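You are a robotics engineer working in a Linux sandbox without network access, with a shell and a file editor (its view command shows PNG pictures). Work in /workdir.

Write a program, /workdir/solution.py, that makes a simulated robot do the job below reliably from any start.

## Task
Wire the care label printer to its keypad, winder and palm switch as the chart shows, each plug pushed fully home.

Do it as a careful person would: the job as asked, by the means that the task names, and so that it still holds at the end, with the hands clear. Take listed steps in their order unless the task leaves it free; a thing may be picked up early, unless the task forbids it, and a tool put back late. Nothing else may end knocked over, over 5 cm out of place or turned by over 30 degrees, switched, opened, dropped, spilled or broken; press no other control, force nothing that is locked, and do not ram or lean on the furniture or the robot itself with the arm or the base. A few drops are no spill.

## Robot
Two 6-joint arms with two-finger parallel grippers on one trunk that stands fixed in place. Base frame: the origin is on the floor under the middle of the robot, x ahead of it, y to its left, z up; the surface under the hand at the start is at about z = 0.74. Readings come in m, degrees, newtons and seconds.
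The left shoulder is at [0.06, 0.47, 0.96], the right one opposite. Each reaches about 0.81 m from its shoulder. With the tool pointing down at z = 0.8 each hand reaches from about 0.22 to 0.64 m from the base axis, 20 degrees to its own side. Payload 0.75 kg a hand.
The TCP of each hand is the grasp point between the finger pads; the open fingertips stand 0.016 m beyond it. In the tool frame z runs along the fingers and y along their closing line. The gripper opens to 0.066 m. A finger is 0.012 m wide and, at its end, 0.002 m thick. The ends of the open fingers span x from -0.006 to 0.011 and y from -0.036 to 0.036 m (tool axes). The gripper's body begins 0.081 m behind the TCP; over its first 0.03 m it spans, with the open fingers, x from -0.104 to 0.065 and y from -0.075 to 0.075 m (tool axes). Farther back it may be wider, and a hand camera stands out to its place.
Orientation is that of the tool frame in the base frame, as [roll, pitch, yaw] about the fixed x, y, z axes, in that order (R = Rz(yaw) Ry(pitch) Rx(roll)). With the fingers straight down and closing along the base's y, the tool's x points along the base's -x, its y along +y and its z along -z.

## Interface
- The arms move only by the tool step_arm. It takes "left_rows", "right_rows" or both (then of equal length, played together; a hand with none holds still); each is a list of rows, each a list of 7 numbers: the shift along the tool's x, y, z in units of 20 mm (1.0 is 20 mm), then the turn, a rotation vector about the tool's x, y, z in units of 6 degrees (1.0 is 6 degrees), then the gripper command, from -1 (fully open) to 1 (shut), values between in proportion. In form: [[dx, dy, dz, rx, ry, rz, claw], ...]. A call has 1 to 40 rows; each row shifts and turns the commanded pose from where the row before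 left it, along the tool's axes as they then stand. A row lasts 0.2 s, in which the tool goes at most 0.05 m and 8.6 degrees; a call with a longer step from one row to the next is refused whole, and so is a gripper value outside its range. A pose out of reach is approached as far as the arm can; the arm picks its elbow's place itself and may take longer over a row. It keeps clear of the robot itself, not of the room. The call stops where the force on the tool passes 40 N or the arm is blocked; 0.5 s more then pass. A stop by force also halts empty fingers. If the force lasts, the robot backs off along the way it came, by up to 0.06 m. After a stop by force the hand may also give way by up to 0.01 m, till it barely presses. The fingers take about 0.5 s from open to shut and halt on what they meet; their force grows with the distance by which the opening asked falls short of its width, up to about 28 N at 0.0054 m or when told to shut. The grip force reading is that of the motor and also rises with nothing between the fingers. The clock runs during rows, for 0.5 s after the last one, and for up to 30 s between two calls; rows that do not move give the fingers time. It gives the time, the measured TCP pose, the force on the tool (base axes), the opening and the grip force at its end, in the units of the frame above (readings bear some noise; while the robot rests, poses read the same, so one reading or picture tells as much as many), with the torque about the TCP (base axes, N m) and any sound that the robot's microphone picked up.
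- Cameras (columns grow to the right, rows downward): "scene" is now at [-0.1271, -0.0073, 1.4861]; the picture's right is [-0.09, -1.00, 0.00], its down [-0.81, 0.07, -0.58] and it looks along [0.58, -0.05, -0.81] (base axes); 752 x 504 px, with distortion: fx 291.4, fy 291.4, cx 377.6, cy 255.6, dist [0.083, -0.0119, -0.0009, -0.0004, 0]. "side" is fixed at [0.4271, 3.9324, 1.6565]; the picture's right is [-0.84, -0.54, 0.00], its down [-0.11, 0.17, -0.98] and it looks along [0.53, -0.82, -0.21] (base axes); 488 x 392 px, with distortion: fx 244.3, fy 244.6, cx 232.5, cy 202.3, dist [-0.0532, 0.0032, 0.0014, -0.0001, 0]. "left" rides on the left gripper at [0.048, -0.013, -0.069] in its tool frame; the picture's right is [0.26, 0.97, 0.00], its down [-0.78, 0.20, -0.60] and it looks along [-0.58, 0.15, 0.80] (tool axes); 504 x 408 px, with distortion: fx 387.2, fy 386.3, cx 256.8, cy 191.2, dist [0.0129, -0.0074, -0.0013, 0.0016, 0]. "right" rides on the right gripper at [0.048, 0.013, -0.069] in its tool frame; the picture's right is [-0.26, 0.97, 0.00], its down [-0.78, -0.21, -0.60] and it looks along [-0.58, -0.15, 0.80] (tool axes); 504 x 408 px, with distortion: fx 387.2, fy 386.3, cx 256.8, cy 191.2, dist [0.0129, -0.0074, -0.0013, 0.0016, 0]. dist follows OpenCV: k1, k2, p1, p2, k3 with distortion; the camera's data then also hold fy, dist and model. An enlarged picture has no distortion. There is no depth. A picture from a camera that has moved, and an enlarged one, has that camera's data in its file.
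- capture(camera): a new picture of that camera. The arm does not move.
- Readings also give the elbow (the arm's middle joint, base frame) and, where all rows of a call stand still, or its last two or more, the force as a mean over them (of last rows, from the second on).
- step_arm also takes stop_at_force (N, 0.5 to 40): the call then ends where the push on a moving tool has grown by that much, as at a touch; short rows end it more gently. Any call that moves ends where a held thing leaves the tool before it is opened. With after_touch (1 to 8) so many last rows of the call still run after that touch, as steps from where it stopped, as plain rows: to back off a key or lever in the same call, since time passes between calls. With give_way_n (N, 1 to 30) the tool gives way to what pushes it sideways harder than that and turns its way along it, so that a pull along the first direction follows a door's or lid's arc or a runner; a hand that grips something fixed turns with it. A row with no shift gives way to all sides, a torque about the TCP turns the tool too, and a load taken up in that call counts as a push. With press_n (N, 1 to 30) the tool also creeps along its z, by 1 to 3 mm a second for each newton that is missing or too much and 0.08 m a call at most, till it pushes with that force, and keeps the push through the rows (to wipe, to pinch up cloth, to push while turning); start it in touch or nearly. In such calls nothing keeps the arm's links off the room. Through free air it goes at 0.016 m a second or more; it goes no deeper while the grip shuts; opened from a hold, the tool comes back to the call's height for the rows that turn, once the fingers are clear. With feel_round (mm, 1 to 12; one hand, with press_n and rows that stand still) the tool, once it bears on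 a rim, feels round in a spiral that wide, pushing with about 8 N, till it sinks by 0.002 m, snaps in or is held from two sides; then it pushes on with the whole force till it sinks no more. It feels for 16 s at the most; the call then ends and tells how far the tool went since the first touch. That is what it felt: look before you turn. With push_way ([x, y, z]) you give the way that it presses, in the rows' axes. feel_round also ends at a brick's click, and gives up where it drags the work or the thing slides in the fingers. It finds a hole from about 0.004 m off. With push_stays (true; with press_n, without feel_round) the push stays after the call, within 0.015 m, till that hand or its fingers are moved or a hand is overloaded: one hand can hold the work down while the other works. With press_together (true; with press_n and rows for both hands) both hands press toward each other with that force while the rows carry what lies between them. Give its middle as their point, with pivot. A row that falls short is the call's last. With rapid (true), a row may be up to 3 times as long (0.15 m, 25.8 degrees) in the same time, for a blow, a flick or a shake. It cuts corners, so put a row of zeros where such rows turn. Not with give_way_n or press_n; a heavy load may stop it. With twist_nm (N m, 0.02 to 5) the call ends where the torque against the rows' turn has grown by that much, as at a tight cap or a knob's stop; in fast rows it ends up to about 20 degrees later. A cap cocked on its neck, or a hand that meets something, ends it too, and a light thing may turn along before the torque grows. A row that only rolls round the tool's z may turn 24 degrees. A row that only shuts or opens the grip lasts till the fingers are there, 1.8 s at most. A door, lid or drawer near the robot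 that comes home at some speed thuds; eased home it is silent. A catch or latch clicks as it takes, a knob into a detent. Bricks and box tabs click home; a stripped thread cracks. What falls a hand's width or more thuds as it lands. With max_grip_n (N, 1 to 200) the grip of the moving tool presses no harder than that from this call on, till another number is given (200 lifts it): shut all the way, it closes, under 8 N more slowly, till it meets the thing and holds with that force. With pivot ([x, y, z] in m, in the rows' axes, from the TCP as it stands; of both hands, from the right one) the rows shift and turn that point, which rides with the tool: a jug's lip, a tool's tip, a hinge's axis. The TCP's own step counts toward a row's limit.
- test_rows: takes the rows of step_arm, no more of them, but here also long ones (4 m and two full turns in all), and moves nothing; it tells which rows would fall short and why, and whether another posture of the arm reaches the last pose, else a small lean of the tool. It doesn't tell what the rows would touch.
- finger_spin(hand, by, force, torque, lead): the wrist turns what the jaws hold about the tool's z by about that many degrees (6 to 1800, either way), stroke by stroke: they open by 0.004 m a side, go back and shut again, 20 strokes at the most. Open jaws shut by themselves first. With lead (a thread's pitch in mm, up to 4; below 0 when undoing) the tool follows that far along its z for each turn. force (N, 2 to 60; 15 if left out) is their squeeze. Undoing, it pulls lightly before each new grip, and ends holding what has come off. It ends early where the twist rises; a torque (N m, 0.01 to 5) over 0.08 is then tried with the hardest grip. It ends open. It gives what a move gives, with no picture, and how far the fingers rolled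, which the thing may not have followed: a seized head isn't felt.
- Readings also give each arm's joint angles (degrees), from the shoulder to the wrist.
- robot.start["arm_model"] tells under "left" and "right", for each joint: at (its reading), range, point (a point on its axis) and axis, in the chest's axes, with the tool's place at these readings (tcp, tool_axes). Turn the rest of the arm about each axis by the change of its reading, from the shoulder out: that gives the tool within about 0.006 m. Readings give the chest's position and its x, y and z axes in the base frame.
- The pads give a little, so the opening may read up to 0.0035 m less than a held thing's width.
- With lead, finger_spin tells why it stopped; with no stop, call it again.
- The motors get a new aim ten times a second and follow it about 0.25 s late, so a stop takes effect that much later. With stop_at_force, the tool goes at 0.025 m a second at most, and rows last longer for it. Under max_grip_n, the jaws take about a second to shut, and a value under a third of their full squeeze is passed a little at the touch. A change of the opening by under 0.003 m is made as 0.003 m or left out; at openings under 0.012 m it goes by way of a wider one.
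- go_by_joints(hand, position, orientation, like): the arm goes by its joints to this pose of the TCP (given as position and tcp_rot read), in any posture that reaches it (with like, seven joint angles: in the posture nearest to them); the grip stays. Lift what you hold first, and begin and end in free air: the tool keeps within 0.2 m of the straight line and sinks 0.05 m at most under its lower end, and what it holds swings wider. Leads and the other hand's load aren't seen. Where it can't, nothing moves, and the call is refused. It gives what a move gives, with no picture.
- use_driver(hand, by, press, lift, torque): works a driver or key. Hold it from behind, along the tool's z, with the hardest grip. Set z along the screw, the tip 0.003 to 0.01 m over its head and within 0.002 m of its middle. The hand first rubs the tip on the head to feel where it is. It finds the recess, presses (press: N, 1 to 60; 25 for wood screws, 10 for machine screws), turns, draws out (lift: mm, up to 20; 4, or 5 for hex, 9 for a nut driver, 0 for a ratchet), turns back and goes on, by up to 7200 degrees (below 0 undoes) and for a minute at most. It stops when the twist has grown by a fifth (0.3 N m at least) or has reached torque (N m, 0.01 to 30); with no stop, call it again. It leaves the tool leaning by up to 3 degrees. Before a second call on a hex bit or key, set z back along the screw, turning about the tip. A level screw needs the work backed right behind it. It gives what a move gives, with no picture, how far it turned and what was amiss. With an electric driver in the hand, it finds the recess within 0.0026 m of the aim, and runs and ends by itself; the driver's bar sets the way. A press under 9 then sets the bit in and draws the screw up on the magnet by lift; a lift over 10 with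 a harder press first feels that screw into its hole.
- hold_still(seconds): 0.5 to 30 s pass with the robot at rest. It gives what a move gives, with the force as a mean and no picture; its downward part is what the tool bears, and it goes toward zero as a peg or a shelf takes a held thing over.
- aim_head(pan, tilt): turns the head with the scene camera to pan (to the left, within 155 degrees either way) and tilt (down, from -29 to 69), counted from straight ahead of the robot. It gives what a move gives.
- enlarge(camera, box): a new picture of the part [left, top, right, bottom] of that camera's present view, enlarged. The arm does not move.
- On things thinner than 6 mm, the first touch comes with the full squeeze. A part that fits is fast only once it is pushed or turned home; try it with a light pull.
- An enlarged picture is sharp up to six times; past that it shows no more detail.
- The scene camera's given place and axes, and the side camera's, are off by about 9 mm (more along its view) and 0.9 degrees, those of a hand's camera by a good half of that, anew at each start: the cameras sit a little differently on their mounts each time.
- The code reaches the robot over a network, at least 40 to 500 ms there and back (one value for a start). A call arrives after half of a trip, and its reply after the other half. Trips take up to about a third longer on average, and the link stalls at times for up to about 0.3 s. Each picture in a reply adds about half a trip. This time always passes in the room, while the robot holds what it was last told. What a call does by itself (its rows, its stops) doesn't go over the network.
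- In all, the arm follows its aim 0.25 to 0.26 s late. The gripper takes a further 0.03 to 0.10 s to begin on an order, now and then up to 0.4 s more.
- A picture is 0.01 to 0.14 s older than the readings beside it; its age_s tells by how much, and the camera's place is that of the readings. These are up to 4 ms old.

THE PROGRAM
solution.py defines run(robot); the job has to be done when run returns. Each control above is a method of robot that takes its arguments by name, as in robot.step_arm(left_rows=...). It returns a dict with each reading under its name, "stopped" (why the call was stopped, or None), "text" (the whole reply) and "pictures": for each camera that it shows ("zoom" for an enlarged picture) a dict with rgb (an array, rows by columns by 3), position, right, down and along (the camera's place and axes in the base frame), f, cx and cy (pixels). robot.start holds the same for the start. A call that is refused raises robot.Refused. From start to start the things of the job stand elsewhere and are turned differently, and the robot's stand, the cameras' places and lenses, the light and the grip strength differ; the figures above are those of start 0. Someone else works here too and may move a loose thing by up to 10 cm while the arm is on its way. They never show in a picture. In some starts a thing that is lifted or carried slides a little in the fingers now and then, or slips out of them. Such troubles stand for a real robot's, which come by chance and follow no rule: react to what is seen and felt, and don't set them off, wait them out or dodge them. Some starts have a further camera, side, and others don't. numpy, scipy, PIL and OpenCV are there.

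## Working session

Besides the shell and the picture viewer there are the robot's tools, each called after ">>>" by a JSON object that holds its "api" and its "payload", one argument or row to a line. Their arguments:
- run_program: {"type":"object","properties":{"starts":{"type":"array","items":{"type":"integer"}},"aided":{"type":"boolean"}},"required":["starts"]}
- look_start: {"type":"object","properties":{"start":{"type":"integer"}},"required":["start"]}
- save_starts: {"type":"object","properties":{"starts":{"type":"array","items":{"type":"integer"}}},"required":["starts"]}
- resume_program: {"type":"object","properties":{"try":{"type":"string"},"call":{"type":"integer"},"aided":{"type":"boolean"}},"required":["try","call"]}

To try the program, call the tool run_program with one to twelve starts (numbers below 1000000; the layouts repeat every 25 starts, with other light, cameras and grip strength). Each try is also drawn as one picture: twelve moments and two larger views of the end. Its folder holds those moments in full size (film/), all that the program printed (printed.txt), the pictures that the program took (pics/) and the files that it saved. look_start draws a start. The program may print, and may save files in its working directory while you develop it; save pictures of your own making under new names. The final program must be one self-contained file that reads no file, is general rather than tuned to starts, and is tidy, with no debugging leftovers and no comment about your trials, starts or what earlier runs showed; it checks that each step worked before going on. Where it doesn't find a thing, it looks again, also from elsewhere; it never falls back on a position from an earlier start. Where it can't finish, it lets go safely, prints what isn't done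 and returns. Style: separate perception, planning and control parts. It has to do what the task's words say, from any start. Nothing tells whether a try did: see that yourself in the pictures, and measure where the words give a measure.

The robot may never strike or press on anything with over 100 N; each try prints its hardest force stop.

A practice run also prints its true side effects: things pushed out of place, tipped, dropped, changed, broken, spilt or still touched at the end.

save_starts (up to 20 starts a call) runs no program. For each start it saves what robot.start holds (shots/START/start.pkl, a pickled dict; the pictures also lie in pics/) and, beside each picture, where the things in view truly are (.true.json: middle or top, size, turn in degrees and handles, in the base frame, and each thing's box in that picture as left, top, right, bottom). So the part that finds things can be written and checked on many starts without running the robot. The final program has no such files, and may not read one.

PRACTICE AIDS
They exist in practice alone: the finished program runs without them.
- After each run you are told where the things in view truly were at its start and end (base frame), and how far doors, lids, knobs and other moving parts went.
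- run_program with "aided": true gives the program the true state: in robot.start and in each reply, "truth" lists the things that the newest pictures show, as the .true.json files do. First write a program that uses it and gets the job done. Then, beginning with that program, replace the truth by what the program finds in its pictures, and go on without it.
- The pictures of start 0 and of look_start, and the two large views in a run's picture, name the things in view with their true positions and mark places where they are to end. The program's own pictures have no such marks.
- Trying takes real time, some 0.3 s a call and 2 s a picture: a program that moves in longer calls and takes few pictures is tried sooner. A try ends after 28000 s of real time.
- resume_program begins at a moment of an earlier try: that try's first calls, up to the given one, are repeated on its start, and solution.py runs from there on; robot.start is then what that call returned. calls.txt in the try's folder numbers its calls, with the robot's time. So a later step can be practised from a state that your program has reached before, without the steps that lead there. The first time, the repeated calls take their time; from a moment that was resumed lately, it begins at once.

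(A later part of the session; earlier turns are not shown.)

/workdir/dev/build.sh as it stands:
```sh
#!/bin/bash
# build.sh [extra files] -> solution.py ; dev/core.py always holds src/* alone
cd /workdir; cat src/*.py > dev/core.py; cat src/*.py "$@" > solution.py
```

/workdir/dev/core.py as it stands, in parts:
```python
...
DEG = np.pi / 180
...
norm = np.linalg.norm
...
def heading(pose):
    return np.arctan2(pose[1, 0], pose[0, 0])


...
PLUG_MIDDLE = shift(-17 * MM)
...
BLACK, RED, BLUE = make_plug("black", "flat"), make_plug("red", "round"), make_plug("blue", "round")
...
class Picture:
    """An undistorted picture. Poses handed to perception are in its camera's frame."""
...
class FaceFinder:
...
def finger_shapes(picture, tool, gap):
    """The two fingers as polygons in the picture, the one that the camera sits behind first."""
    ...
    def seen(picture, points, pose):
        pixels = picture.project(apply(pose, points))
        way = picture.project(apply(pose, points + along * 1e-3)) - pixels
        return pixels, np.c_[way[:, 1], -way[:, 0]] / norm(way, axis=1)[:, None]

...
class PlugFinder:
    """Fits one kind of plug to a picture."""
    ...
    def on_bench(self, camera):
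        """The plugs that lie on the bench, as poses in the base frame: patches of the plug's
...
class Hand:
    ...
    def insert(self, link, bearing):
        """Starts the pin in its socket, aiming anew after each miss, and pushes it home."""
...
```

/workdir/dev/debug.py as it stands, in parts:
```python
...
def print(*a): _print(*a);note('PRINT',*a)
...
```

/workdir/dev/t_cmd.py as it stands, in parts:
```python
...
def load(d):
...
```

```bash
cd /workdir; cat src/80_hand.py src/90_job.py
```

```text
# ======================================================================================
# Control: what a hand does with devices and plugs
# ======================================================================================

OPEN_GAP = 0.034
MOST_PUSH = 19      # newtons


class Hand:
    """An arm that is led by its camera."""

    def __init__(self, robot, side, faces):
        self.arm = Arm(robot, side)
        self.eye = Eye(self.arm, faces)
        self.calibration = self.arm.calibration
        self.plug = None        # the plug in the fingers
        self.held = None        # its pose in the camera's frame
        self.way_back = None    # the tool's pose at which it would lie on the bench again
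        self.engaged = False    # whether a socket holds it as well
        self.knows_fingers = False

    def travel(self, goal):
        """Goes to a pose over whatever lies on the bench."""
        arm = self.arm
        if norm(goal[:2, 3] - arm.tool[:2, 3]) > 0.04:
            if arm.tool[2, 3] < TRAVEL_Z - 0.015:
                arm.move(at_height(arm.tool, TRAVEL_Z))
            if goal[2, 3] < TRAVEL_Z - 0.015:
                arm.move(at_height(goal, TRAVEL_Z))
        arm.move(goal)

    def park(self):
        if norm((self.arm.tool - parking(self.arm.side))[:3, 3]) > 0.03:
            self.travel(parking(self.arm.side))

    def go_to_view(self, target, yaw, pitch, distance):
        """Points the camera at a place, if the arm can."""
        goal = view_of(self.arm, target, yaw, pitch, distance)
        can = ease(self.arm, [goal]) > 4
        if can:
            self.travel(goal)
        return can

    # ---- finding things

    def find_fingers(self):
        """Learns how the camera sits, from the fingers seen against the bench."""
        arm = self.arm
        for x, y in ((0.36, 0.25), (0.33, 0.35), (0.4, 0.15), (0.3, 0.2)):
            self.travel(view_of(arm, (x, y * OUTWARD[arm.side], BENCH_Z), 0, -10, 0.3))
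            views = []
            for opening in (0.04, FULL_GAP):
                arm.set_gap(opening)
                views.append((arm.look(), arm.gap))
            fingers, share = fit_fingers(views, self.calibration.fingers)
            note("fingers", share, inv(self.calibration.fingers) @ fingers)
            if share > 0.6:
                self.calibration.fingers, self.knows_fingers = fingers, True
                return
        raise Trouble(f"the {arm.side} camera does not make out its fingers")

    def find_device(self, device):
        """Looks along the bench for a device, and then at its face from near by."""
        if not self.knows_fingers:
            self.find_fingers()
        for pitch, y in itertools.product((20, 8, 32), SEARCH_Y[device]):
            if (self.go_to_view((DEVICE_ROW_X, y, BENCH_Z + SOCKET_HEIGHT), 0, pitch, 0.28)
                    and self.eye.sight(device) is not None):
                break
        else:
            raise Trouble(f"the {device.name} is not to be seen")
        for yaw, pitch in ((-10, 10), (12, 25)):
            face = self.calibration.face(device)
            if self.go_to_view(face[:3, 3], heading(face) + yaw * DEG, pitch, 0.2):
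                self.eye.sight(device)

    def socket(self, link):
        return link.socket(self.calibration.face(link.device))

    def inspect(self, link):
        """Looks at a socket. Gives the pose of the plug in it, or None if it is empty."""
        hole = link.device.socket(link.label)[1:3, 3] / MM
        if link.device not in self.calibration.slots:
            self.find_device(link.device)
        for aside, pitch in ((0, 12), (0, 24), (15, 18), (30, 24), (-15, 18), (15, 36)):
            socket = self.socket(link)
            yaw = heading(socket) - aside * OUTWARD[self.arm.side] * DEG
            if not self.go_to_view(apply(socket, (-0.01, 0, 0)), yaw, pitch, 0.15):
                continue
            marks = self.eye.sight(link.device)
            if marks is None:
                self.find_device(link.device)
                continue
            pose = self.eye.plug_in_socket(link.plug, self.socket(link))
            if pose is not None or norm(marks - hole, axis=1).min() < 1:
                note("inspect", link, None if pose is None else inv(self.socket(link)) @ pose)
                return pose
        raise Trouble("the socket is not to be made out")

    # ---- holding a plug

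    @property
    def carried(self):
        return self.arm.camera @ self.held

    def holding_at(self, pose):
        """The tool's pose at which the held plug has this one."""
        return pose @ inv(self.held) @ self.calibration.fingers

    def in_tool(self, point):
        """A point of the held plug, in the tool's frame."""
        return apply(inv(self.calibration.fingers) @ self.held, point)

    def tip_offset(self, link):
        """Where the held plug's tip is in the socket's frame."""
        return apply(inv(self.socket(link)) @ self.carried, (self.plug.pin_length, 0, 0))

    def check_hold(self):
        """Measures anew how the plug lies in the fingers."""
        if not 0.012 < self.arm.gap < 0.0205:
            raise Trouble("the plug is not rightly between the fingers")
        seen = self.eye.plug_in_hand(self.plug, self.carried)
        if seen is None or not grip_is_sound(inv(seen) @ self.arm.tool):
            raise Trouble("the plug has shifted in the fingers")
        self.held = inv(self.arm.camera) @ seen

    def take(self, plug, pose, grip):
        """Comes down on a plug, looking again at each stage, and shuts the fingers on it."""
        arm, in_socket = self.arm, pose[2, 3] > BENCH_Z + SOCKET_HEIGHT / 2
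        self.travel(pose @ grip @ shift(z=-0.06))
        arm.set_gap(OPEN_GAP)
        for distance in (0.022, 0.002):
            pose = self.eye.plug_near(plug, pose)
            if pose is None:
                raise Trouble("the plug is no longer where it was")
            pose = pose if in_socket else laid_flat(pose)
            arm.move(pose @ grip @ shift(z=-distance), 0.015)
        arm.settle(pose @ grip, GRIP_POINT, np.array([1.5, 1.5, 1.0]) * MM)
        seen = self.eye.plug_near(plug, pose)
        if seen is None or norm((inv(pose) @ seen)[:2, 3]) > 4 * MM:
            raise Trouble("the plug is not between the open fingers")
        self.plug, self.held, self.engaged = plug, inv(arm.camera) @ seen, in_socket
        before = lying_at(*apply(pose, (-0.075, 0, 0))[:2], heading(pose))
        self.way_back = before @ grip if in_socket else arm.tool
        arm.set_gap(0)
        self.check_hold()

    def draw_back(self, distance):
        """Takes the held plug toward the robot, just over the bench."""
        self.way_back = shift(-distance) @ self.way_back
        self.arm.move(shift(z=6 * MM) @ self.arm.tool, 0.01)
        self.arm.move(shift(z=6 * MM) @ self.way_back, 0.01)

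    def carry(self, goal):
        """Lifts the held plug and takes it to over the tool's goal, clear of the devices."""
        arm = self.arm
        lifted = at_height(self.carried, CARRY_Z)
        over = at_height(goal @ inv(self.holding_at(np.eye(4))), CARRY_Z)
        arm.move(self.holding_at(lifted), 0.02)
        for pose in clear_of(self.eye.faces, lifted, over, self.plug.pin_length):
            if norm(to_twist(inv(self.carried) @ pose)[:3]) > 8 * MM:
                arm.move(self.holding_at(pose), 0.02)

    def let_go(self):
        arm = self.arm
        self.plug = None
        arm.relax()
        arm.set_gap(OPEN_GAP)
        arm.move(at_height(shift(-0.005) @ arm.tool, max(TRAVEL_Z, arm.tool[2, 3])), 0.02)
        arm.set_gap(FULL_GAP)

    def put_down(self):
        """Frees the hand. A plug that no socket holds is first laid on the bench."""
        arm = self.arm
        try:
            if self.plug and arm.gap > 0.004 and not self.engaged:
                arm.relax()
                if abs(self.carried[2, 3] - BENCH_Z - SOCKET_HEIGHT) < 0.012:
                    arm.move(self.holding_at(self.carried @ shift(-0.02)), 0.01)
                if norm(arm.tool[:2, 3] - self.way_back[:2, 3]) > 0.01:
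                    self.carry(self.way_back)
                arm.move(shift(z=2 * MM) @ self.way_back, 0.015)
        finally:
            self.let_go()

    # ---- plugging in

    def before_socket(self, link, distance, aside):
        """The tool's pose with the pin's tip a distance before its socket and to its left."""
        return self.holding_at(self.socket(link) @ shift(-self.plug.pin_length - distance, aside))

    def line_up(self, link, distance, aside=0.0):
        """Holds the pin's tip before its socket, and looks at both."""
        self.arm.move(self.before_socket(link, distance, aside), 0.01)
        seen = self.eye.glimpse(link.device)
        self.check_hold()
        return seen

    def bring(self, link):
        """Takes the held plug to its device, a little aside so that the camera, which sits off
        the hand's middle, sees the socket between the fingers."""
        aside = 0.4 * inv(self.calibration.fingers)[1, 3]
        self.carry(self.before_socket(link, 0.022, aside))
        self.check_hold()
        if not any(self.line_up(link, 0.022, share * aside) for share in (1, 2.2, 0)):
            raise Trouble(f"the {link.device.name} is no longer where it was")

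    def stroke(self, socket, force, stride, rocking, bearing=0.0):
        """Pushes the held plug on along a socket's axis."""
        kind, depth = self.plug.kind, (inv(socket) @ self.carried)[0, 3]
        poses = [self.holding_at(socket @ pose)
                 for pose in rocking_stroke(self.plug, depth, stride, rocking)]
        push = socket[:3, :3] @ (force, 0, -bearing * force)
        self.arm.push(poses, self.in_tool((min(ROCKING_POINT[kind], 0), 0, 0)), socket[:3, 0], push)

    def push_home(self, link, bearing):
        """Pushes, harder whenever the plug stalls, till it snaps home; the share `bearing` of
        the push is added downward. Gives False if the pin has missed its socket."""
        arm, socket = self.arm, self.socket(link)
        note("STATE push", link)
        force, stride = 2.0, 2 * MM
        arm.heard.discard("snap")
        while force < MOST_PUSH:
            before = self.tip_offset(link)[0]
            self.stroke(socket, force, stride, 1 * DEG, bearing if force > 4 else 0)
            note("push", force, stride * 1000, "snap" in arm.heard, inv(socket) @ self.carried @ shift(self.plug.pin_length), arm.force)
            depth, *aside = self.tip_offset(link)
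            self.engaged = force > 4 and depth > 0.25 * MM * force
            if "snap" in arm.heard:
                self.engaged = True
                self.stroke(socket, 0.8 * force, 0.5 * MM, 0.5 * DEG)
                note("last", inv(socket) @ self.carried @ shift(self.plug.pin_length))
                return True
            if depth < 0.25 * MM * force or depth < 3 * MM and norm(aside) > 3 * MM:
                return False
            if depth > self.plug.pin_length + 6 * MM or norm(aside) > 6 * MM:
                raise Trouble(f"the plug slips or the {link.device.name} gives way")
            if depth - before < 1 * MM:
                force += 3 if force < 7 else 1.5
            stride = np.clip(depth - before + 0.5 * MM, 0.5 * MM, 4 * MM if force < 7 else 2 * MM)
        raise Trouble("the plug does not go home")

    def insert(self, link, bearing):
        """Starts the pin in its socket, aiming anew after each miss, and pushes it home."""
        arm, tip = self.arm, self.plug.pin_length
        spots = iter(np.array([(1.2, 0), (-1.2, 0), (0, 1.5), (0, -1.5), (2.4, 0), (-2.4, 0)]) * MM)
        spot, allowance = np.zeros(2), np.zeros(2)
        for _ in range(7):
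            self.line_up(link, 11 * MM)
            note("STATE enter", link)
            aim = self.socket(link) @ shift(0, *spot + allowance)
            goal = self.holding_at(aim @ shift(-tip - 2.5 * MM))
            arm.move(goal, 0.004)
            count = arm.settle(goal, self.in_tool((tip, 0, 0)), np.array([1.2, 0.9, 0.9]) * MM)
            note("settle", count, inv(self.socket(link)) @ self.carried @ shift(tip))
            self.stroke(aim, 0.3, 3 * MM - self.tip_offset(link)[0], 0)
            note("poke", inv(self.socket(link)) @ self.carried @ shift(tip), arm.force)
            drift = self.tip_offset(link)[1:] - spot
            if self.push_home(link, bearing):
                return
            arm.relax()
            if norm(drift) > 1.3 * MM:
                allowance = np.clip(allowance - 0.6 * drift, -2 * MM, 2 * MM)
            else:
                spot = next(spots, spot)
        raise Trouble("the pin does not find its socket")


# ======================================================================================
# The job
# ======================================================================================

VISITS = 10                     # to each socket, at the most
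MOST_SLIDE = 0.032              # how far the pushes may move a device in all
BEARING_DOWN = {KEYPAD: 0.25}   # this share of the push, downward, keeps a light device in place


def note(*things):
    pass


class Job:
    def __init__(self, robot):
        self.mishaps = Trouble, robot.Refused
        self.faces = {}
        self.hands = {side: Hand(robot, side, self.faces) for side in OUTWARD}
        self.order = list(itertools.chain(*CHART))
        self.visits = Counter()
        self.slid = Counter()   # how far each device has given way
        self.pushed_at = {}     # where a device stood when it was last pushed on
        self.snapped = set()    # the links whose plug was heard to snap home
        self.done = set()       # the links whose plug was home when it was last seen
        self.checked = set()    # those of them that were seen after the last plug was handled

    def attempt(self, subject, step, *arguments):
        try:
            step(*arguments)
        except self.mishaps as trouble:
            print(f"{subject}: {trouble}")

    def socket(self, link):
        return link.socket(self.faces[link.device])

    def filled_sockets(self):
        return [self.socket(link) for link in self.done | self.snapped]

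    def use(self, side):
        """A hand, once the other one is out of its way."""
        self.hands[OTHER[side]].park()
        return self.hands[side]

    def side_for(self, link):
        """The link's own side, unless only the other hand reaches its socket."""
        able = [side for side in (link.side, OTHER[link.side]) if link.device in self.faces
                and usable_pitches(self.hands[side].arm, [self.socket(link)])]
        return able[0] if able else link.side

    # ---- loose plugs

    def survey(self, plug, count, near):
        """Up to `count` loose plugs of a kind, from left to right. The search starts at the
        y `near` and widens from there."""
        found = []
        for x, y, pitch in survey_views(near):
            hand = self.use("left" if y > 0 else "right")
            hand.go_to_view((x, y, BENCH_Z), 0, pitch, 0.3)
            for pose in hand.eye.plugs_on_bench(plug):
                if (lies_loose(pose, hand.arm.camera, self.faces, self.filled_sockets())
                        and all(norm(pose[:2, 3] - other[:2, 3]) > 0.02 for other in found)):
                    found.append(laid_flat(pose))
            if len(found) >= count:
                break
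        return sorted(found, key=lambda pose: -pose[1, 3])

    def plan_order(self, lead):
        """Settles which of a lead's two plugs goes in first."""
        sockets = [self.socket(link) for link in lead]
        plugs = self.survey(lead[0].plug, 2, sockets[0][1, 3])
        if len(plugs) == 2:
            first = self.order.index(lead[0])
            self.order[first:first + 2] = in_order(lead, sockets, plugs)

    def locate(self, link):
        """The pose of a link's plug on the bench, and that of its lead's other plug if loose."""
        lead = next(lead for lead in CHART if link in lead)
        loose = set(lead) - self.done - self.snapped
        plugs = self.survey(link.plug, len(loose), self.socket(link)[1, 3])
        if not plugs:
            raise Trouble("no loose plug is to be seen")
        return plugs.pop(0 if link is lead[0] else -1), plugs

    def pass_over(self, plug, pose, side, others):
        """The other hand lays a plug where the hand on this side reaches it."""
        helper, place = self.use(OTHER[side]), passing_place(side, others)
        grip = choose_grip(helper.arm, [pose, place])
        try:
            helper.take(plug, pose, grip)
            helper.way_back = place @ grip
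        finally:
            helper.put_down()

    def fetch(self, link, side):
        """Finds a link's plug on the bench and takes it, by another part if that went wrong."""
        arm, socket = self.hands[side].arm, self.socket(link)
        along = (0, 0, -5 * MM, 5 * MM)[(self.visits[link] - 1) % 4]
        pose, others = self.locate(link)
        if not usable_pitches(arm, [pose, socket], along):
            self.pass_over(link.plug, pose, side, others)
            pose, _ = self.locate(link)
        under = overhang(link.plug, pose, self.filled_sockets())
        hand = self.use(side)
        hand.take(link.plug, pose, choose_grip(arm, [pose, socket], 44 if under else 22, along))
        if under:
            hand.draw_back(under)

    # ---- sockets

    def check(self, link, hand):
        """Sees whether a link's plug is home. Gives its pose if it is in the socket at all."""
        device = link.device
        self.done.discard(link)
        pose = hand.inspect(link)
        if device in self.pushed_at:
            moved = norm((self.pushed_at.pop(device) - self.faces[device])[:2, 3])
            self.slid[device] += min(moved, 0.015) if moved > 2.5 * MM else 0
        gap = np.inf if pose is None else -(inv(hand.socket(link)) @ pose)[0, 3]
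        if gap < (2.5 * MM if link in self.snapped else 1.2 * MM):
            self.done.add(link)
            self.checked.add(link)
        else:
            self.snapped.discard(link)
        return pose

    def plug_in(self, link, hand, pose):
        """Pushes a link's plug home, from the bench or from its pose part way in the socket."""
        device = link.device
        if self.slid[device] > MOST_SLIDE:
            raise Trouble(f"the {device.name} would be pushed out of its place")
        self.checked.clear()
        self.pushed_at[device] = self.faces[device]
        bearing = min(BEARING_DOWN.get(device, 0) + 30 * self.slid[device], 0.7)
        try:
            if pose is None:
                self.fetch(link, hand.arm.side)
                hand.bring(link)
                hand.insert(link, bearing)
            else:
                hand.take(link.plug, pose, choose_grip(hand.arm, [hand.socket(link)]))
                if not hand.push_home(link, bearing):
                    hand.insert(link, bearing)
            self.snapped.add(link)
        finally:
            hand.calibration.loosen(device)
            hand.put_down()
            if "pop" in hand.arm.heard:
                hand.arm.heard.discard("pop")
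                self.snapped &= {link}

    def visit(self, link):
        """Looks at a link's socket, does what is left to do there and looks again."""
        self.visits[link] += 1
        hand = self.use(self.side_for(link))
        pose = self.check(link, hand)
        if link not in self.done:
            self.plug_in(link, hand, pose)
            self.check(link, hand)

    def next_link(self):
        """The link to visit: one that is not done, taking turns after three visits, or else
        one that has not been seen since the last plug was handled."""
        waiting = [link for link in self.order
                   if link not in self.checked and self.visits[link] < VISITS]
        return min(waiting, default=None,
                   key=lambda link: (link in self.done, self.visits[link] // 3))

    def run(self):
        for side, device in (("left", KEYPAD), ("right", WINDER), ("right", PRINTER)):
            self.attempt(device.name, lambda: self.use(side).find_device(device))
        for lead in CHART:
            if len(lead) == 2 and all(link.device in self.faces for link in lead):
                self.attempt(f"{lead[0].plug.colour} lead", self.plan_order, lead)
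        while link := self.next_link():
            self.attempt(link, self.visit, link)
        for side, hand in self.hands.items():
            self.attempt(f"{side} hand", hand.park)
        for link in self.order:
            print("done:" if link in self.done else "NOT done:", link)


def run(robot):
    Job(robot).run()
```

```bash
cd /workdir; cat dev/debug.py dev/drop.py dev/swap.py dev/sumlog.py dev/off.py dev/pic.py; ls runs dev
```

```text
# ---- development only
import pickle, os
np.set_printoptions(precision=1, suppress=True, linewidth=220)
import sys
CMD={};CALLS=[]
def read_pose(r,side): return pose_of(Rotation.from_euler('xyz',r[side+'_tcp_rot'],degrees=True).as_matrix(),r[side+'_position'])
class Rec:
    def __init__(s, robot):
        s.robot=robot;s.start=robot.start;s.Refused=robot.Refused;s.n=0;s.last=robot.start;s.truth=None
    def __getattr__(s,name):
        def f(**kw):
            r=getattr(s.robot,name)(**kw);s.n+=1
            if name=='step_arm':
                for side in OUTWARD:
                    for row in kw.get(side+'_rows',[]):
                        CMD[side]=CMD.get(side,np.eye(4))@from_twist(np.array(row[:6])*spread(.02,6*DEG))
                    if side+'_rows' in kw:
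                        if r.get('stopped'): CMD[side]=read_pose(r,side)
                        CALLS.append(dict(n=s.n,side=side,cmd=CMD[side],pose=read_pose(r,side),q=r[side+'_joint angles'],rows=kw[side+'_rows'],who=[sys._getframe(k).f_code.co_name for k in (3,4)],gap=r[side+'_finger_gap'],force=r[side+'_ft_force'],stopped=r.get('stopped')))
            if name=='go_by_joints':
                CMD[kw['hand']]=pose_of(Rotation.from_euler('xyz',kw['orientation'],degrees=True).as_matrix(),kw['position'])
                note('pinned',inv(CMD[kw['hand']])@read_pose(r,kw['hand']))
            if 'time' in r and name!='enlarge':
                s.last=r
                for l in r['text'].split('\n'):
                    if l.startswith('heard') or 'short' in l: note('   ',l)
                if r.get('stopped'): note('   stopped',r['stopped'])
            if r.get('truth'): s.truth=r['truth']
            return r
        return f
REC=None;LOG=None;SHOTS=[];NUDGES=[];JOB=None
DEVS={d.name:d for d in (PRINTER,WINDER,KEYPAD)};PLUGS={p.colour:p for p in (BLACK,RED,BLUE)};LINKS=list(itertools.chain(*CHART))
def snapshot(link):
    S=dict(n=REC.n,link=LINKS.index(link),done=[LINKS.index(l) for l in JOB.done],snapped=[LINKS.index(l) for l in JOB.snapped],faces={d.name:f for d,f in JOB.faces.items()},hands={})
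    for side,h in JOB.hands.items():
        a,c=h.arm,h.calibration
        S['hands'][side]=dict(plug=h.plug and h.plug.colour,held=h.held,taken=h.way_back,engaged=h.engaged,lead=a.lead,opening=a.opening,state=c.state,cov=c.covariance,fingers=c.fingers,last=c.last_joints,slots={d.name:v for d,v in c.slots.items()})
    os.makedirs('snap',exist_ok=True);pickle.dump(S,open(f'snap/{REC.n}.pkl','wb'))
def restore(robot,tr,n):
    global REC,LOG,JOB
    S=pickle.load(open(f'/workdir/runs/{tr}/snap/{n}.pkl','rb'));now=robot.start
    REC=Rec(robot);REC.start=pickle.load(open(f'/workdir/runs/{tr}/start.pkl','rb'));REC.n=n;LOG=open('log.txt','w')
    pickle.dump(REC.start,open('start.pkl','wb'))
    JOB=Job(REC);JOB.done={LINKS[k] for k in S['done']};JOB.snapped={LINKS[k] for k in S.get('snapped',[])};JOB.faces.update({DEVS[k]:v for k,v in S.get('faces',{}).items()})
    for side,h in JOB.hands.items():
        a,c,s=h.arm,h.calibration,S['hands'][side]
        h.knows_fingers=True;h.engaged=s.get('engaged',False);h.plug=PLUGS.get(s['plug']);h.held=s['held'];h.way_back=s.get('taken');a.lead=s['lead'];a.opening=s['opening'];c.state=s['state'];c.covariance=s['cov'];c.fingers=s['fingers'];c.last_joints=s['last'];c.slots={DEVS[k]:v for k,v in s['slots'].items()}
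        a._read(now)
    link=LINKS[S['link']];JOB.visits[link]=1
    return JOB,JOB.hands[link.side],link
def truth(*names):
    return [(t['name'],t['centre'],t['yaw'],t['tilt']) for t in (REC.truth or []) if any(n in t['name'] for n in names)]
def note(*things):
    out=[];things=list(things)
    if things[0]=='nudge': NUDGES.append([REC.n]+things[1:]);return
    if str(things[0]).startswith('STATE'): snapshot(things[1])
    if len(things)>4 and isinstance(things[-3],PlugFinder):
        F,pose,hand=things[-3:];things=things[:-3];P=F.picture;plug=F.plug
        im=cv2.resize(np.uint8(P.rgb)[...,::-1].copy(),None,fx=2,fy=2,interpolation=cv2.INTER_CUBIC);hid=P.hidden
        for h in hid: cv2.polylines(im,[np.int32(h*2+.5)],True,(255,0,255),1)
        try:
            for u in P.project(apply(pose,outline(P,plug,pose,True)[0])): cv2.circle(im,tuple(int(round(a*2+.5)) for a in u),1,(0,255,0),-1)
        except Exception as e: pass
        os.makedirs('dbg',exist_ok=True);cv2.imwrite(f'dbg/{REC.n:03d}.jpg',im)
        SHOTS.append(dict(n=REC.n,tag=things[0],share=things[1],rgb=np.uint8(P.rgb),f=P.f,cx=P.lens[0,2],cy=P.lens[1,2],colour=plug.colour,pose=pose,camera=hand.arm.camera,fingers=hand.calibration.fingers,gap=hand.arm.gap,held=hand.arm.opening==0,truth=REC.truth,faces={d.name:hand.calibration.face(d) for d in hand.calibration.slots}))
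    for t in things:
        if isinstance(t,np.ndarray) and t.shape==(4,4): t=to_twist(t)/spread(MM,DEG)
        if isinstance(t,float): t=round(t,2)
        out.append(str(t))
    LOG.write(f'{REC.n} {REC.last["time"]} '+' '.join(out)+'\n');LOG.flush()
_print=print
def print(*a): _print(*a);note('PRINT',*a)
def finish():
    pickle.dump(CALLS,open('cmds.pkl','wb'))
    pickle.dump(SHOTS,open('shots.pkl','wb'));pickle.dump(NUDGES,open('nudges.pkl','wb'))
def run(robot):
    global REC,LOG,JOB
    REC=Rec(robot);LOG=open('log.txt','w');pickle.dump(dict(robot.start),open('start.pkl','wb'))
    try:
        JOB=Job(REC)
        JOB.run()
    finally: finish()
# ---- development only: the hand lets each plug fall twice on the way
_bring=Hand.bring;DROPS=Counter();RNG=None
def bring(self,link):
    global RNG
    if RNG is None: RNG=np.random.default_rng(int(abs(REC.start['left_position'][0])*1e4))
    if DROPS[link]>=2: return _bring(self,link)
    DROPS[link]+=1;stage=RNG.choice(['lift','over','over','line']);arm=self.arm
    if stage=='lift': arm.move(self.holding_at(at_height(self.carried,CARRY_Z)),.02)
    else: self.carry(self.before_socket(link,.022,0))
    if stage=='line': arm.move(self.before_socket(link,.022,0),.01)
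    t=RNG.normal(size=3)*(12,1,10)*DEG;t[1]=RNG.uniform(-25,0)*DEG
    try: arm.move(self.holding_at(turned(self.carried,*t)))
    except Trouble: pass
    arm.set_gap(.026);arm.set_gap(0)
    note('DROP',stage,t/DEG)
    raise Trouble('dropped on purpose')
Hand.bring=bring
_pob=Eye.plugs_on_bench
def pob(self,plug):
    r=_pob(self,plug);note('TRUTH',[t for t in truth(plug.colour+' plug') if t[1][2]<.78]);return r
Eye.plugs_on_bench=pob
# ---- development only: the other hand takes the black links wherever it can
def side_for(self,link):
    for side in (OTHER[link.side],link.side):
        if link.plug is BLACK and usable_pitches(self.hands[side].arm,[self.socket(link)]): note('SIDE',link,side);return side
    return link.side
Job.side_for=side_for
import sys,re,glob
for d in sorted(sum([glob.glob(f'/workdir/runs/{a}*') for a in sys.argv[1:]],[])):
    print('==',d.split('/')[-1]);line='';L=open(d+'/log.txt').read().split('\n')
    for k,l in enumerate(L):
        w=l.replace('[',' ').replace(']',' ').split()
        if len(w)<3: continue
        t=w[2]
        if t=='inspect':
            if w[-1]!='None': line+=f' INSP({w[-6]},{w[-5]},{w[-4]},p{w[-2]})';print(line);line=''
            else: line+=('\n' if line else '')+f'{w[0]} {w[6]}:'
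        elif t=='poke': line+=f' poke({w[3]},{w[4]},{w[5]})'
        elif t=='push':
            if w[5]=='True' or 'push' not in L[k+1]+L[k+2]: line+=f' F{w[3]}{"*" if w[5]=="True" else ""}@{w[0]}({w[6]},{w[7]},{w[8]})'
        elif t=='settle' and int(w[3])>5: line+=f' settle{w[3]}'
        elif t=='PRINT' and 'done' not in l: line+=' !!'+l.split(': ',1)[-1]+f'@{w[0]}'
        elif t in('stopped',) or (t=='heard:' and w[3]!='snap') or 'short' in l: line+=' !'+' '.join(w[2:9])+f'@{w[0]}'
        elif t=='no': line+=f' nosight@{w[0]}'
        elif t=='face' and w[4]=='2' and (w[5]=='None' or int(w[5])<2): line+=' noglimpse'
        elif t=='face' and w[4]=='3' and w[5]!='None' and int(w[5])>2 and max(abs(float(a)) for a in w[6:8])>5 and int(w[0])>35: line+=f' moved({w[3]},{w[6]},{w[7]},{w[11]})@{w[0]}'
        elif t=='last': line+=f'>{w[3]}'
        elif t=='plug' and .4<float(w[3])<.85: line+=f' share{w[3]}@{w[0]}'
    print(line,L[-2].split()[:2])
import pickle,sys,glob;sys.path.insert(0,'/workdir/dev')
from core import *
np.set_printoptions(precision=1, suppress=True, linewidth=220)
DEVS={d.name:d for d in (PRINTER,WINDER,KEYPAD)};LINKS=list(itertools.chain(*CHART))
class Fake:
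    def __init__(s,start): s.start=start;s.Refused=Trouble
def job_at(tr,n=None):
    d='/workdir/runs/'+tr;n=n or min(int(f.split('/')[-1][:-4]) for f in glob.glob(d+'/snap/*'))
    S=pickle.load(open(f'{d}/snap/{n}.pkl','rb'));J=Job(Fake(pickle.load(open(d+'/start.pkl','rb'))));J.faces.update({DEVS[k]:v for k,v in S['faces'].items()})
    for side,h in J.hands.items():
        c,s=h.calibration,S['hands'][side];c.state=s['state'];c.covariance=s['cov'];c.fingers=s['fingers'];c.slots={DEVS[k]:v for k,v in s['slots'].items()}
    return J
import glob,json,cv2,numpy as np
def pic_of(d,n):
    """file of the picture taken in call n"""
    calls=[l.split() for l in open(d+'/calls.txt')];k=[int(c[0]) for c in calls if c[-1]=='enlarge'].index(n)
    return sorted(glob.glob(d+'/pics/*_zoom.png'))[k]
def data_of(d,n):
    f=pic_of(d,n);j=json.load(open(f[:-3]+'json'));j['rgb']=cv2.imread(f)[...,::-1].copy();return j
if __name__=='__main__':
    import sys;print(*[pic_of('/workdir/runs/'+sys.argv[1],int(n)) for n in sys.argv[2:]])
dev:
__pycache__
build.sh
common.py
core.py
core_old.py
debug.py
drop.py
exp1.py
exp10.py
exp11.py
exp2.py
exp3.py
exp4.py
exp5.py
exp6.py
exp7.py
exp8.py
exp9.py
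expc.py
facecal.py
facecal2.py
facecal3.py
facecal4.py
fingercal.py
font.py
font.txt
good_019.py
kin.py
kinerr.py
kinerr2.py
layouts.py
lib0.py
m.py
mont.py
off.py
old_80_job.py
p.py
pic.py
plot.py
plugcal.py
plugcal2.py
plugcal3.py
poses.pkl
poses2.pkl
poses3.pkl
st.pkl
stiff.py
sumlog.py
swap.py
t.py
t_bench.py
t_cmd.py
t_cmd2.py
t_cmd3.py
t_cover.py
t_face.py
t_face2.py
t_fit.py
t_glimpse.py
t_insp.py
t_ov.py
t_poke.py
t_reach.py
t_seat.py
t_steep.py
t_sweep.py
t_track.py

runs:
003_start0
004_start1
005_start2
006_start2
006_start3
006_start4
007_start1
008_start1
009_start1
010_start1
011_start1
012_start1
013_start1
014_start1
015_start1
016_start1
017_start1
018_start1
019_start1
019_start2
019_start3
019_start4
020_start3
021_start3
022_start3
023_start3
024_start3
025_start3
026_start0
026_start5
026_start6
026_start7
026_start8
026_start9
027_start9
028_start10
028_start11
028_start12
028_start13
028_start14
029_start0
029_start10
029_start13
029_start3
029_start8
029_start9
030_start26
030_start27
030_start29
030_start30
030_start31
030_start32
030_start33
030_start38
031_start31
031_start35
031_start36
031_start39
032_start54
032_start57
032_start63
```

```bash
cd /workdir; cat dev/t_bench.py; cat dev/mont.py; python3 dev/sumlog.py 032; nproc
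```

```text
import pickle,sys,glob,time;sys.path.insert(0,'dev')
from core import *
from multiprocessing import Pool
np.set_printoptions(precision=1, suppress=True, linewidth=220,floatmode='fixed',sign=' ')
PL={p.colour:p for p in (BLACK,RED,BLUE)}
def one(d):
  out=[];rng=np.random.default_rng(1)
  for s in pickle.load(open(d+'/shots.pkl','rb')):
    w=s['camera']@s['pose']
    if s['tag']!='plug' or s['held'] or s['gap']>.05 or w[2,3]>.76 or s['colour'] not in sys.argv[1]: continue
    Z=Picture(s);Z.hidden=finger_shapes(Z,s['fingers'],s['gap']);F=PlugFinder(Z,PL[s['colour']]);r=[]
    for k in range(2):
        g=turned(s['pose'],*rng.normal(size=3)*(1,1,4)*DEG)@shift(*rng.normal(size=3)*(2,2,1)*MM)
        t=time.time();p,sh=F.fit([turned(g,z=y*DEG) for y in (0,-12,12)],(10,10,0),ON_BENCH);t=time.time()-t
        r.append(sh);out.append((d[5:],s['n'],round(s['share'],2),round(sh,2),to_twist(inv(s['pose'])@p)/spread(MM,DEG),t))
  return out
R=sum(Pool(2).map(one,sorted(sum([glob.glob(f'runs/{a}*') for a in sys.argv[2:]],[]))),[])
for r in R:
    if r[3]<.75: print(*r[:5])
S=np.array([r[3] for r in R]);print(len(R),S.mean().round(3)*100,[(S<t).sum() for t in (.6,.7,.8,.9)],np.mean([r[5] for r in R]),np.std([r[4] for r in R if r[2]>.85],0))
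import sys,cv2,numpy as np,os
# usage: mont.py out cols files...   (ROT=1 turns by 180, SC=scale)
out=sys.argv[1];cols=int(sys.argv[2]);fs=sys.argv[3:]
sc=float(os.environ.get('SC',1))
ims=[]
for f in fs:
    im=cv2.imread(f)
    if os.environ.get('ROT'): im=im[::-1,::-1].copy()
    if sc!=1: im=cv2.resize(im,None,fx=sc,fy=sc,interpolation=cv2.INTER_AREA if sc<1 else cv2.INTER_CUBIC)
    cv2.putText(im,os.path.basename(f)[:-4],(3,14),0,0.5,(255,0,255),1)
    ims.append(im)
H=max(i.shape[0] for i in ims);W=max(i.shape[1] for i in ims)
n=-(-len(ims)//cols)
M=np.zeros((n*H,cols*W,3),np.uint8)
for k,i in enumerate(ims):
    M[k//cols*H:k//cols*H+i.shape[0],k%cols*W:k%cols*W+i.shape[1]]=i
cv2.imwrite(out,M)
== 032_start54
55 DATA: poke(0.6,1.5,0.7) F8.0*@93(8.8,1.,0.9)>8.9 INSP(0.2,-0.1,0.4,p-0.5)
111 OUT: !!the plug is not between the open fingers@135
139 OUT: share0.79@160 share0.8@160 share0.8@163 poke(1.3,0.9,0.3) F8.0*@173(9.9,0.5,1.)>9.8 INSP(0.6,-0.1,0.4,p0.7)
187 WINDER: poke(1.9,-0.2,-0.3) F11.0*@228(30.5,0.9,1.1)>31. INSP(0.4,0.2,0.3,p0.2)
242 IN: poke(2.6,0.4,0.1) F11.0*@281(30.1,0.8,1.4)>31.1 INSP(0.5,0.1,0.4,p0.2)
295 SWITCH: poke(1.8,-0.1,-0.3) F11.0*@331(30.6,0.9,1.1)>31.1 INSP(0.5,0.3,0.4,p-0.)
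 INSP(0.2,-0.1,0.4,p-0.5)
 INSP(0.9,-0.2,0.2,p0.7)
 INSP(0.2,0.2,0.3,p0.)
 INSP(0.5,0.1,0.4,p0.2)
 ['362', '567.1']
== 032_start57
63 OUT: share0.83@78 share0.81@81 poke(-0.4,-0.4,-1.4) F11.0*@104(8.1,-0.4,0.3)>8.1 INSP(-1.1,0.1,0.4,p-0.8)
118 DATA: share0.75@127 share0.83@131 poke(-0.1,-0.5,-2.9) F2.0@148(-0.1,-0.7,-3.) poke(0.5,-0.1,0.4) F9.5*@162(8.7,-0.4,0.5)>9. INSP(0.4,-0.2,0.3,p-0.4)
176 WINDER: !!the plug is out of the left hand's reach@184
188 WINDER: poke(3.,0.7,0.1) F9.5*@225(29.3,0.5,0.5)>30.3 share0.79@233 INSP(0.9,-0.2,0.,p0.)
238 IN: share0.76@245 share0.81@247 share0.8@251 share0.71@253 share0.7@253 !!the right hand cannot reach a pose@260 !!the right hand cannot reach a pose@260 !!the right hand cannot reach a pose@260 !!the right hand cannot reach a pose@260 !!the right hand cannot reach a pose@260 !!the right hand cannot reach a pose@260 !!the right hand cannot reach a pose@260 !!the right hand cannot reach a pose@260 !!the right hand cannot reach a pose@260 !!the right hand cannot reach a pose@260 !!the right hand cannot reach a pose@260 !!the right hand cannot reach a pose@260 !!the right hand cannot reach a pose@260 !!the right hand cannot reach a pose@260 !!the right hand cannot reach a pose@260 !!the right hand cannot reach a pose@260 !!the right hand cannot reach a pose@260 !!the right hand cannot reach a pose@260 !!the right hand cannot reach a pose@260 !!the right hand cannot reach a pose@260 INSP(-0.6,0.1,0.7,p-1.1)
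 INSP(0.5,-0.3,0.3,p-0.5)
 share0.78@276 INSP(1.1,-0.3,0.,p-0.1)
 ['278', '564.2']
== 032_start63
41 DATA: poke(0.3,0.6,-1.4) F11.0*@81(8.7,-0.9,-0.9)>8.9 INSP(-1.5,-0.1,0.4,p-1.1)
97 OUT: share0.57@143 share0.77@143 share0.81@146 share0.79@149 share0.8@149 poke(3.2,-1.2,-0.2) F9.5@157(5.9,-3.3,-5.4) !!the plug slips or the keypad gives way@161
164 OUT: !!the plug is out of the left hand's reach@186
191 OUT: !!no loose plug is to be seen@238
242 WINDER: poke(3.5,0.6,0.8) F9.5*@280(31.1,0.6,0.4)>31.2 INSP(-0.,0.3,0.2,p0.1)
293 IN: poke(3.1,0.5,0.8) F9.5*@330(30.4,-0.1,0.7)>30.8 INSP(0.1,0.1,0.5,p-0.1)
343 SWITCH: poke(3.3,-0.4,0.4) F9.5*@378(31.6,-1.1,0.6)>31.7 INSP(0.1,-0.1,0.2,p0.3)
391 OUT: !!no loose plug is to be seen@438
442 OUT: !!no loose plug is to be seen@489
493 OUT: !stopped stopped in row 2 (left hand):@512 !!the left arm stopped in row 2 (left hand): the arm was blocked (hand on something outside); the commanded pose is now the measured one@520
525 OUT: share0.46@551 !!the plug has shifted in the fingers@561
567 OUT: share0.83@580 share0.57@611 share0.82@611 poke(2.9,-0.7,-0.2) F5.0@621(3.5,-5.8,-2.6) !!the plug slips or the keypad gives way@625
628 OUT: share0.77@681 poke(2.9,-0.5,0.7) F5.0@696(3.,-5.5,-6.7) !!the plug slips or the keypad gives way@700
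703 OUT: share0.81@727 share0.64@756 share0.73@756 !!the right hand cannot reach a pose@771 INSP(-1.,-0.1,0.5,p-0.8)
 INSP(0.3,0.3,0.3,p-0.)
 INSP(0.2,0.2,0.5,p-0.1)
 INSP(0.2,0.1,0.3,p-0.)
 ['792', '1416.2']
2
```

```bash
cd /workdir; dev/build.sh dev/debug.py; cat > dev/t_found.py <<'E'
import pickle,sys,glob,time;sys.path.insert(0,'dev')
from core import *
from multiprocessing import Pool
np.set_printoptions(precision=1, suppress=True, linewidth=220,floatmode='fixed',sign=' ')
PL={p.colour:p for p in (BLACK,RED,BLUE)}
def one(d):
  out=[];seen=set()
  for s in pickle.load(open(d+'/shots.pkl','rb')):
    if s['tag']!='found' or s['n'] in seen or not s['truth']: continue
    seen.add(s['n'])
    Z=Picture(s);Z.hidden=finger_shapes(Z,s['fingers'],s['gap']);F=PlugFinder(Z,PL[s['colour']])
    T=[t for t in s['truth'] if s['colour']+' plug' in t['name']]
    t0=time.time();R=F.on_bench(s['camera']);t0=time.time()-t0
    for p in R:
        m=(p@PLUG_MIDDLE)[:3,3]
        if not T: out.append((d[5:],s['n'],s['colour'],'notruth',m*1000,0,0,t0));continue
        t=min(T,key=lambda t:norm(np.array(t['centre'])-m))
        out.append((d[5:],s['n'],s['colour'],t['name'],(m-t['centre'])*1000,round(heading(p)/DEG),t['yaw'],t0))
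  return out
R=sum(Pool(2).map(one,sorted(sum([glob.glob(f'runs/{a}*') for a in sys.argv[1:]],[]))),[])
pickle.dump(R,open('/tmp/found.pkl','wb'))
for r in R[:12]: print(*r)
print(len(R))
E
time python3 dev/t_found.py 029 030 031 032
```

```text
029_start0 38 black black plug [ 16.5  11.5   0.9] -13 -105.0 1.4544596672058105
029_start0 41 black black plug [123.3  11.6  -2.6] 92 -105.0 2.358832359313965
029_start0 41 black black plug [ 0.4  9.2 -0.3] -14 -105.0 2.358832359313965
029_start0 43 blue blue plug [-5.6  3.8 -2.0] 31 -57.0 0.20132994651794434
029_start0 45 blue blue plug [-3.7  4.5 -1.2] 34 -57.0 0.4262125492095947
029_start0 52 black black plug [124.0  10.8  -3.1] 90 -105.0 2.291414260864258
029_start0 52 black black plug [ 0.3  8.7 -0.1] -14 -105.0 2.291414260864258
029_start0 57 black black plug [ 16.7  11.0   0.6] -13 -105.0 0.5906031131744385
029_start0 105 black black plug [18.2 13.0 -1.2] -1 -93.0 1.3785381317138672
029_start0 155 blue blue plug [-5.2  3.8 -1.6] 31 -57.0 0.1998143196105957
029_start0 157 blue blue plug [-3.0  4.1 -0.8] 33 -57.0 0.20498132705688477
029_start0 208 blue blue plug [-2.1 10.8 -3.2] -12 -103.0 0.7392227649688721
389
real	3m20.818s
user	5m22.962s
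sys	0m0.818s
```

```bash
cd /workdir; python3 - <<'E'
import pickle,numpy as np
np.set_printoptions(precision=0, suppress=True)
R=pickle.load(open('/tmp/found.pkl','rb'))
n=0;E=[]
for r in R:
    e=(r[5]-90-r[6]+180)%360-180
    if np.linalg.norm(r[4][:2])>35 or abs(e)>12: print(*r[:7],'err',e);n+=1
    else: E.append(np.r_[r[4],e])
print(n,len(R),np.std(E,0),np.max([r[7] for r in R]))
E
```

```text
029_start0 41 black black plug [123.  12.  -3.] 92 -105.0 err 107.0
029_start0 52 black black plug [124.  11.  -3.] 90 -105.0 err 105.0
029_start10 57 black black plug [ 245. -292.   -4.] -83 -122.0 err -51.0
029_start3 39 black black plug [165. -56.  -5.] -85 -79.0 err -96.0
029_start9 52 black black plug [ 220. -244.    6.] 158 -102.0 err 170.0
031_start36 223 black black plug [-9. -0.  2.] -174 -84.0 err -180.0
031_start39 164 black black plug [ 54.   9. -31.] 17 -79.0 err 6.0
032_start63 182 black black plug [182. 137.   1.] -129 -116.0 err -103.0
032_start63 182 black black plug [163. 170.   0.] -124 -116.0 err -98.0
032_start63 416 black black plug [  22. -298.  -41.] -90 -97.0 err -83.0
032_start63 467 black black plug [  21. -298.  -40.] -88 -97.0 err -81.0
11 389 [10.  5.  4.  1.] 3.2679080963134766
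```

```bash
cd /workdir; rm -f v/a.png; ROT=1 SC=0.6 python3 dev/mont.py v/a.png 3 runs/031_start36/dbg/223.jpg runs/032_start63/dbg/182.jpg runs/032_start63/dbg/416.jpg runs/029_start0/dbg/041.jpg runs/029_start10/dbg/057.jpg runs/031_start39/dbg/164.jpg
```

```text
(no output)
```

View /workdir/v/a.png

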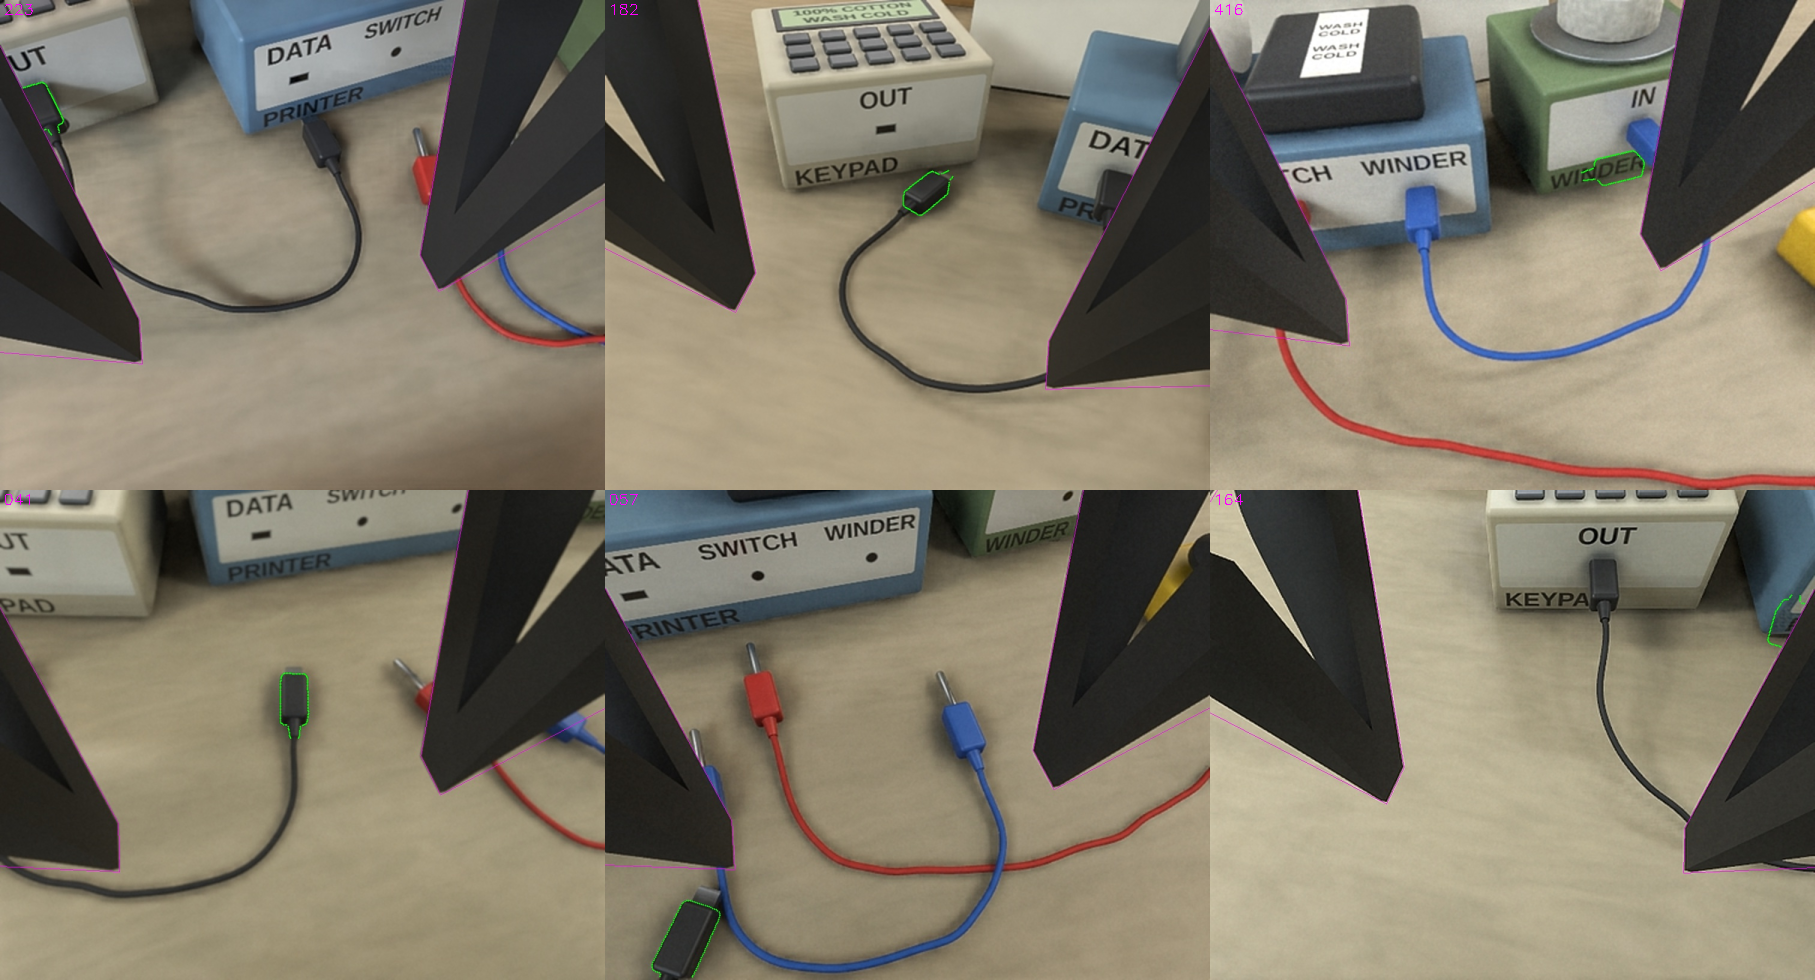

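```bash
cd /workdir; sed -n '/^164 /,/^242 /p' runs/032_start63/log.txt | cut -c1-150 | head -40; grep -E '^(19[0-9]|2[0-3][0-9]) ' runs/032_start63/calls.txt | grep enlarge | awk '{print $1}' | tr '\n' ' '
```

```text
164 271.3 plug 0.26 [-0.7 -1.  -0.5  0.3  1.3  1.3]
164 271.3 plug 0.28 [ 2.1 -1.1 -1.4  1.5  3.5  2.1]
164 271.3 inspect black plug in OUT of the keypad None
182 319.0 found 1.0 [505.8  54.1 748.2   0.8   0.2 155.6]
186 327.6 PRINT black plug in OUT of the keypad: the plug is out of the left hand's reach
186 327.6 SIDE black plug in OUT of the keypad right
190 339.1 face keypad 3 10 [ 0.1  0.2 -0.2  0.1 -0.  -0. ]
191 339.1 plug 0.27 [-2.3 -0.9  0.7 -0.4 -1.4  0.3]
191 339.1 plug 0.26 [ 5.2 -1.3 -2.2  1.9 -5.3  3.1]
191 339.1 inspect black plug in OUT of the keypad None
238 453.9 PRINT black plug in OUT of the keypad: no loose plug is to be seen
241 459.0 face printer 3 9 [ 0.8  0.3 -0.3 -0.1 -0.3 -0. ]
242 459.0 plug 0.0 [ 0. -0.  0. -0. -0. -0.]
190 191 195 198 201 204 206 209 211 214 216 218 221 223 226 229 232 234 
```

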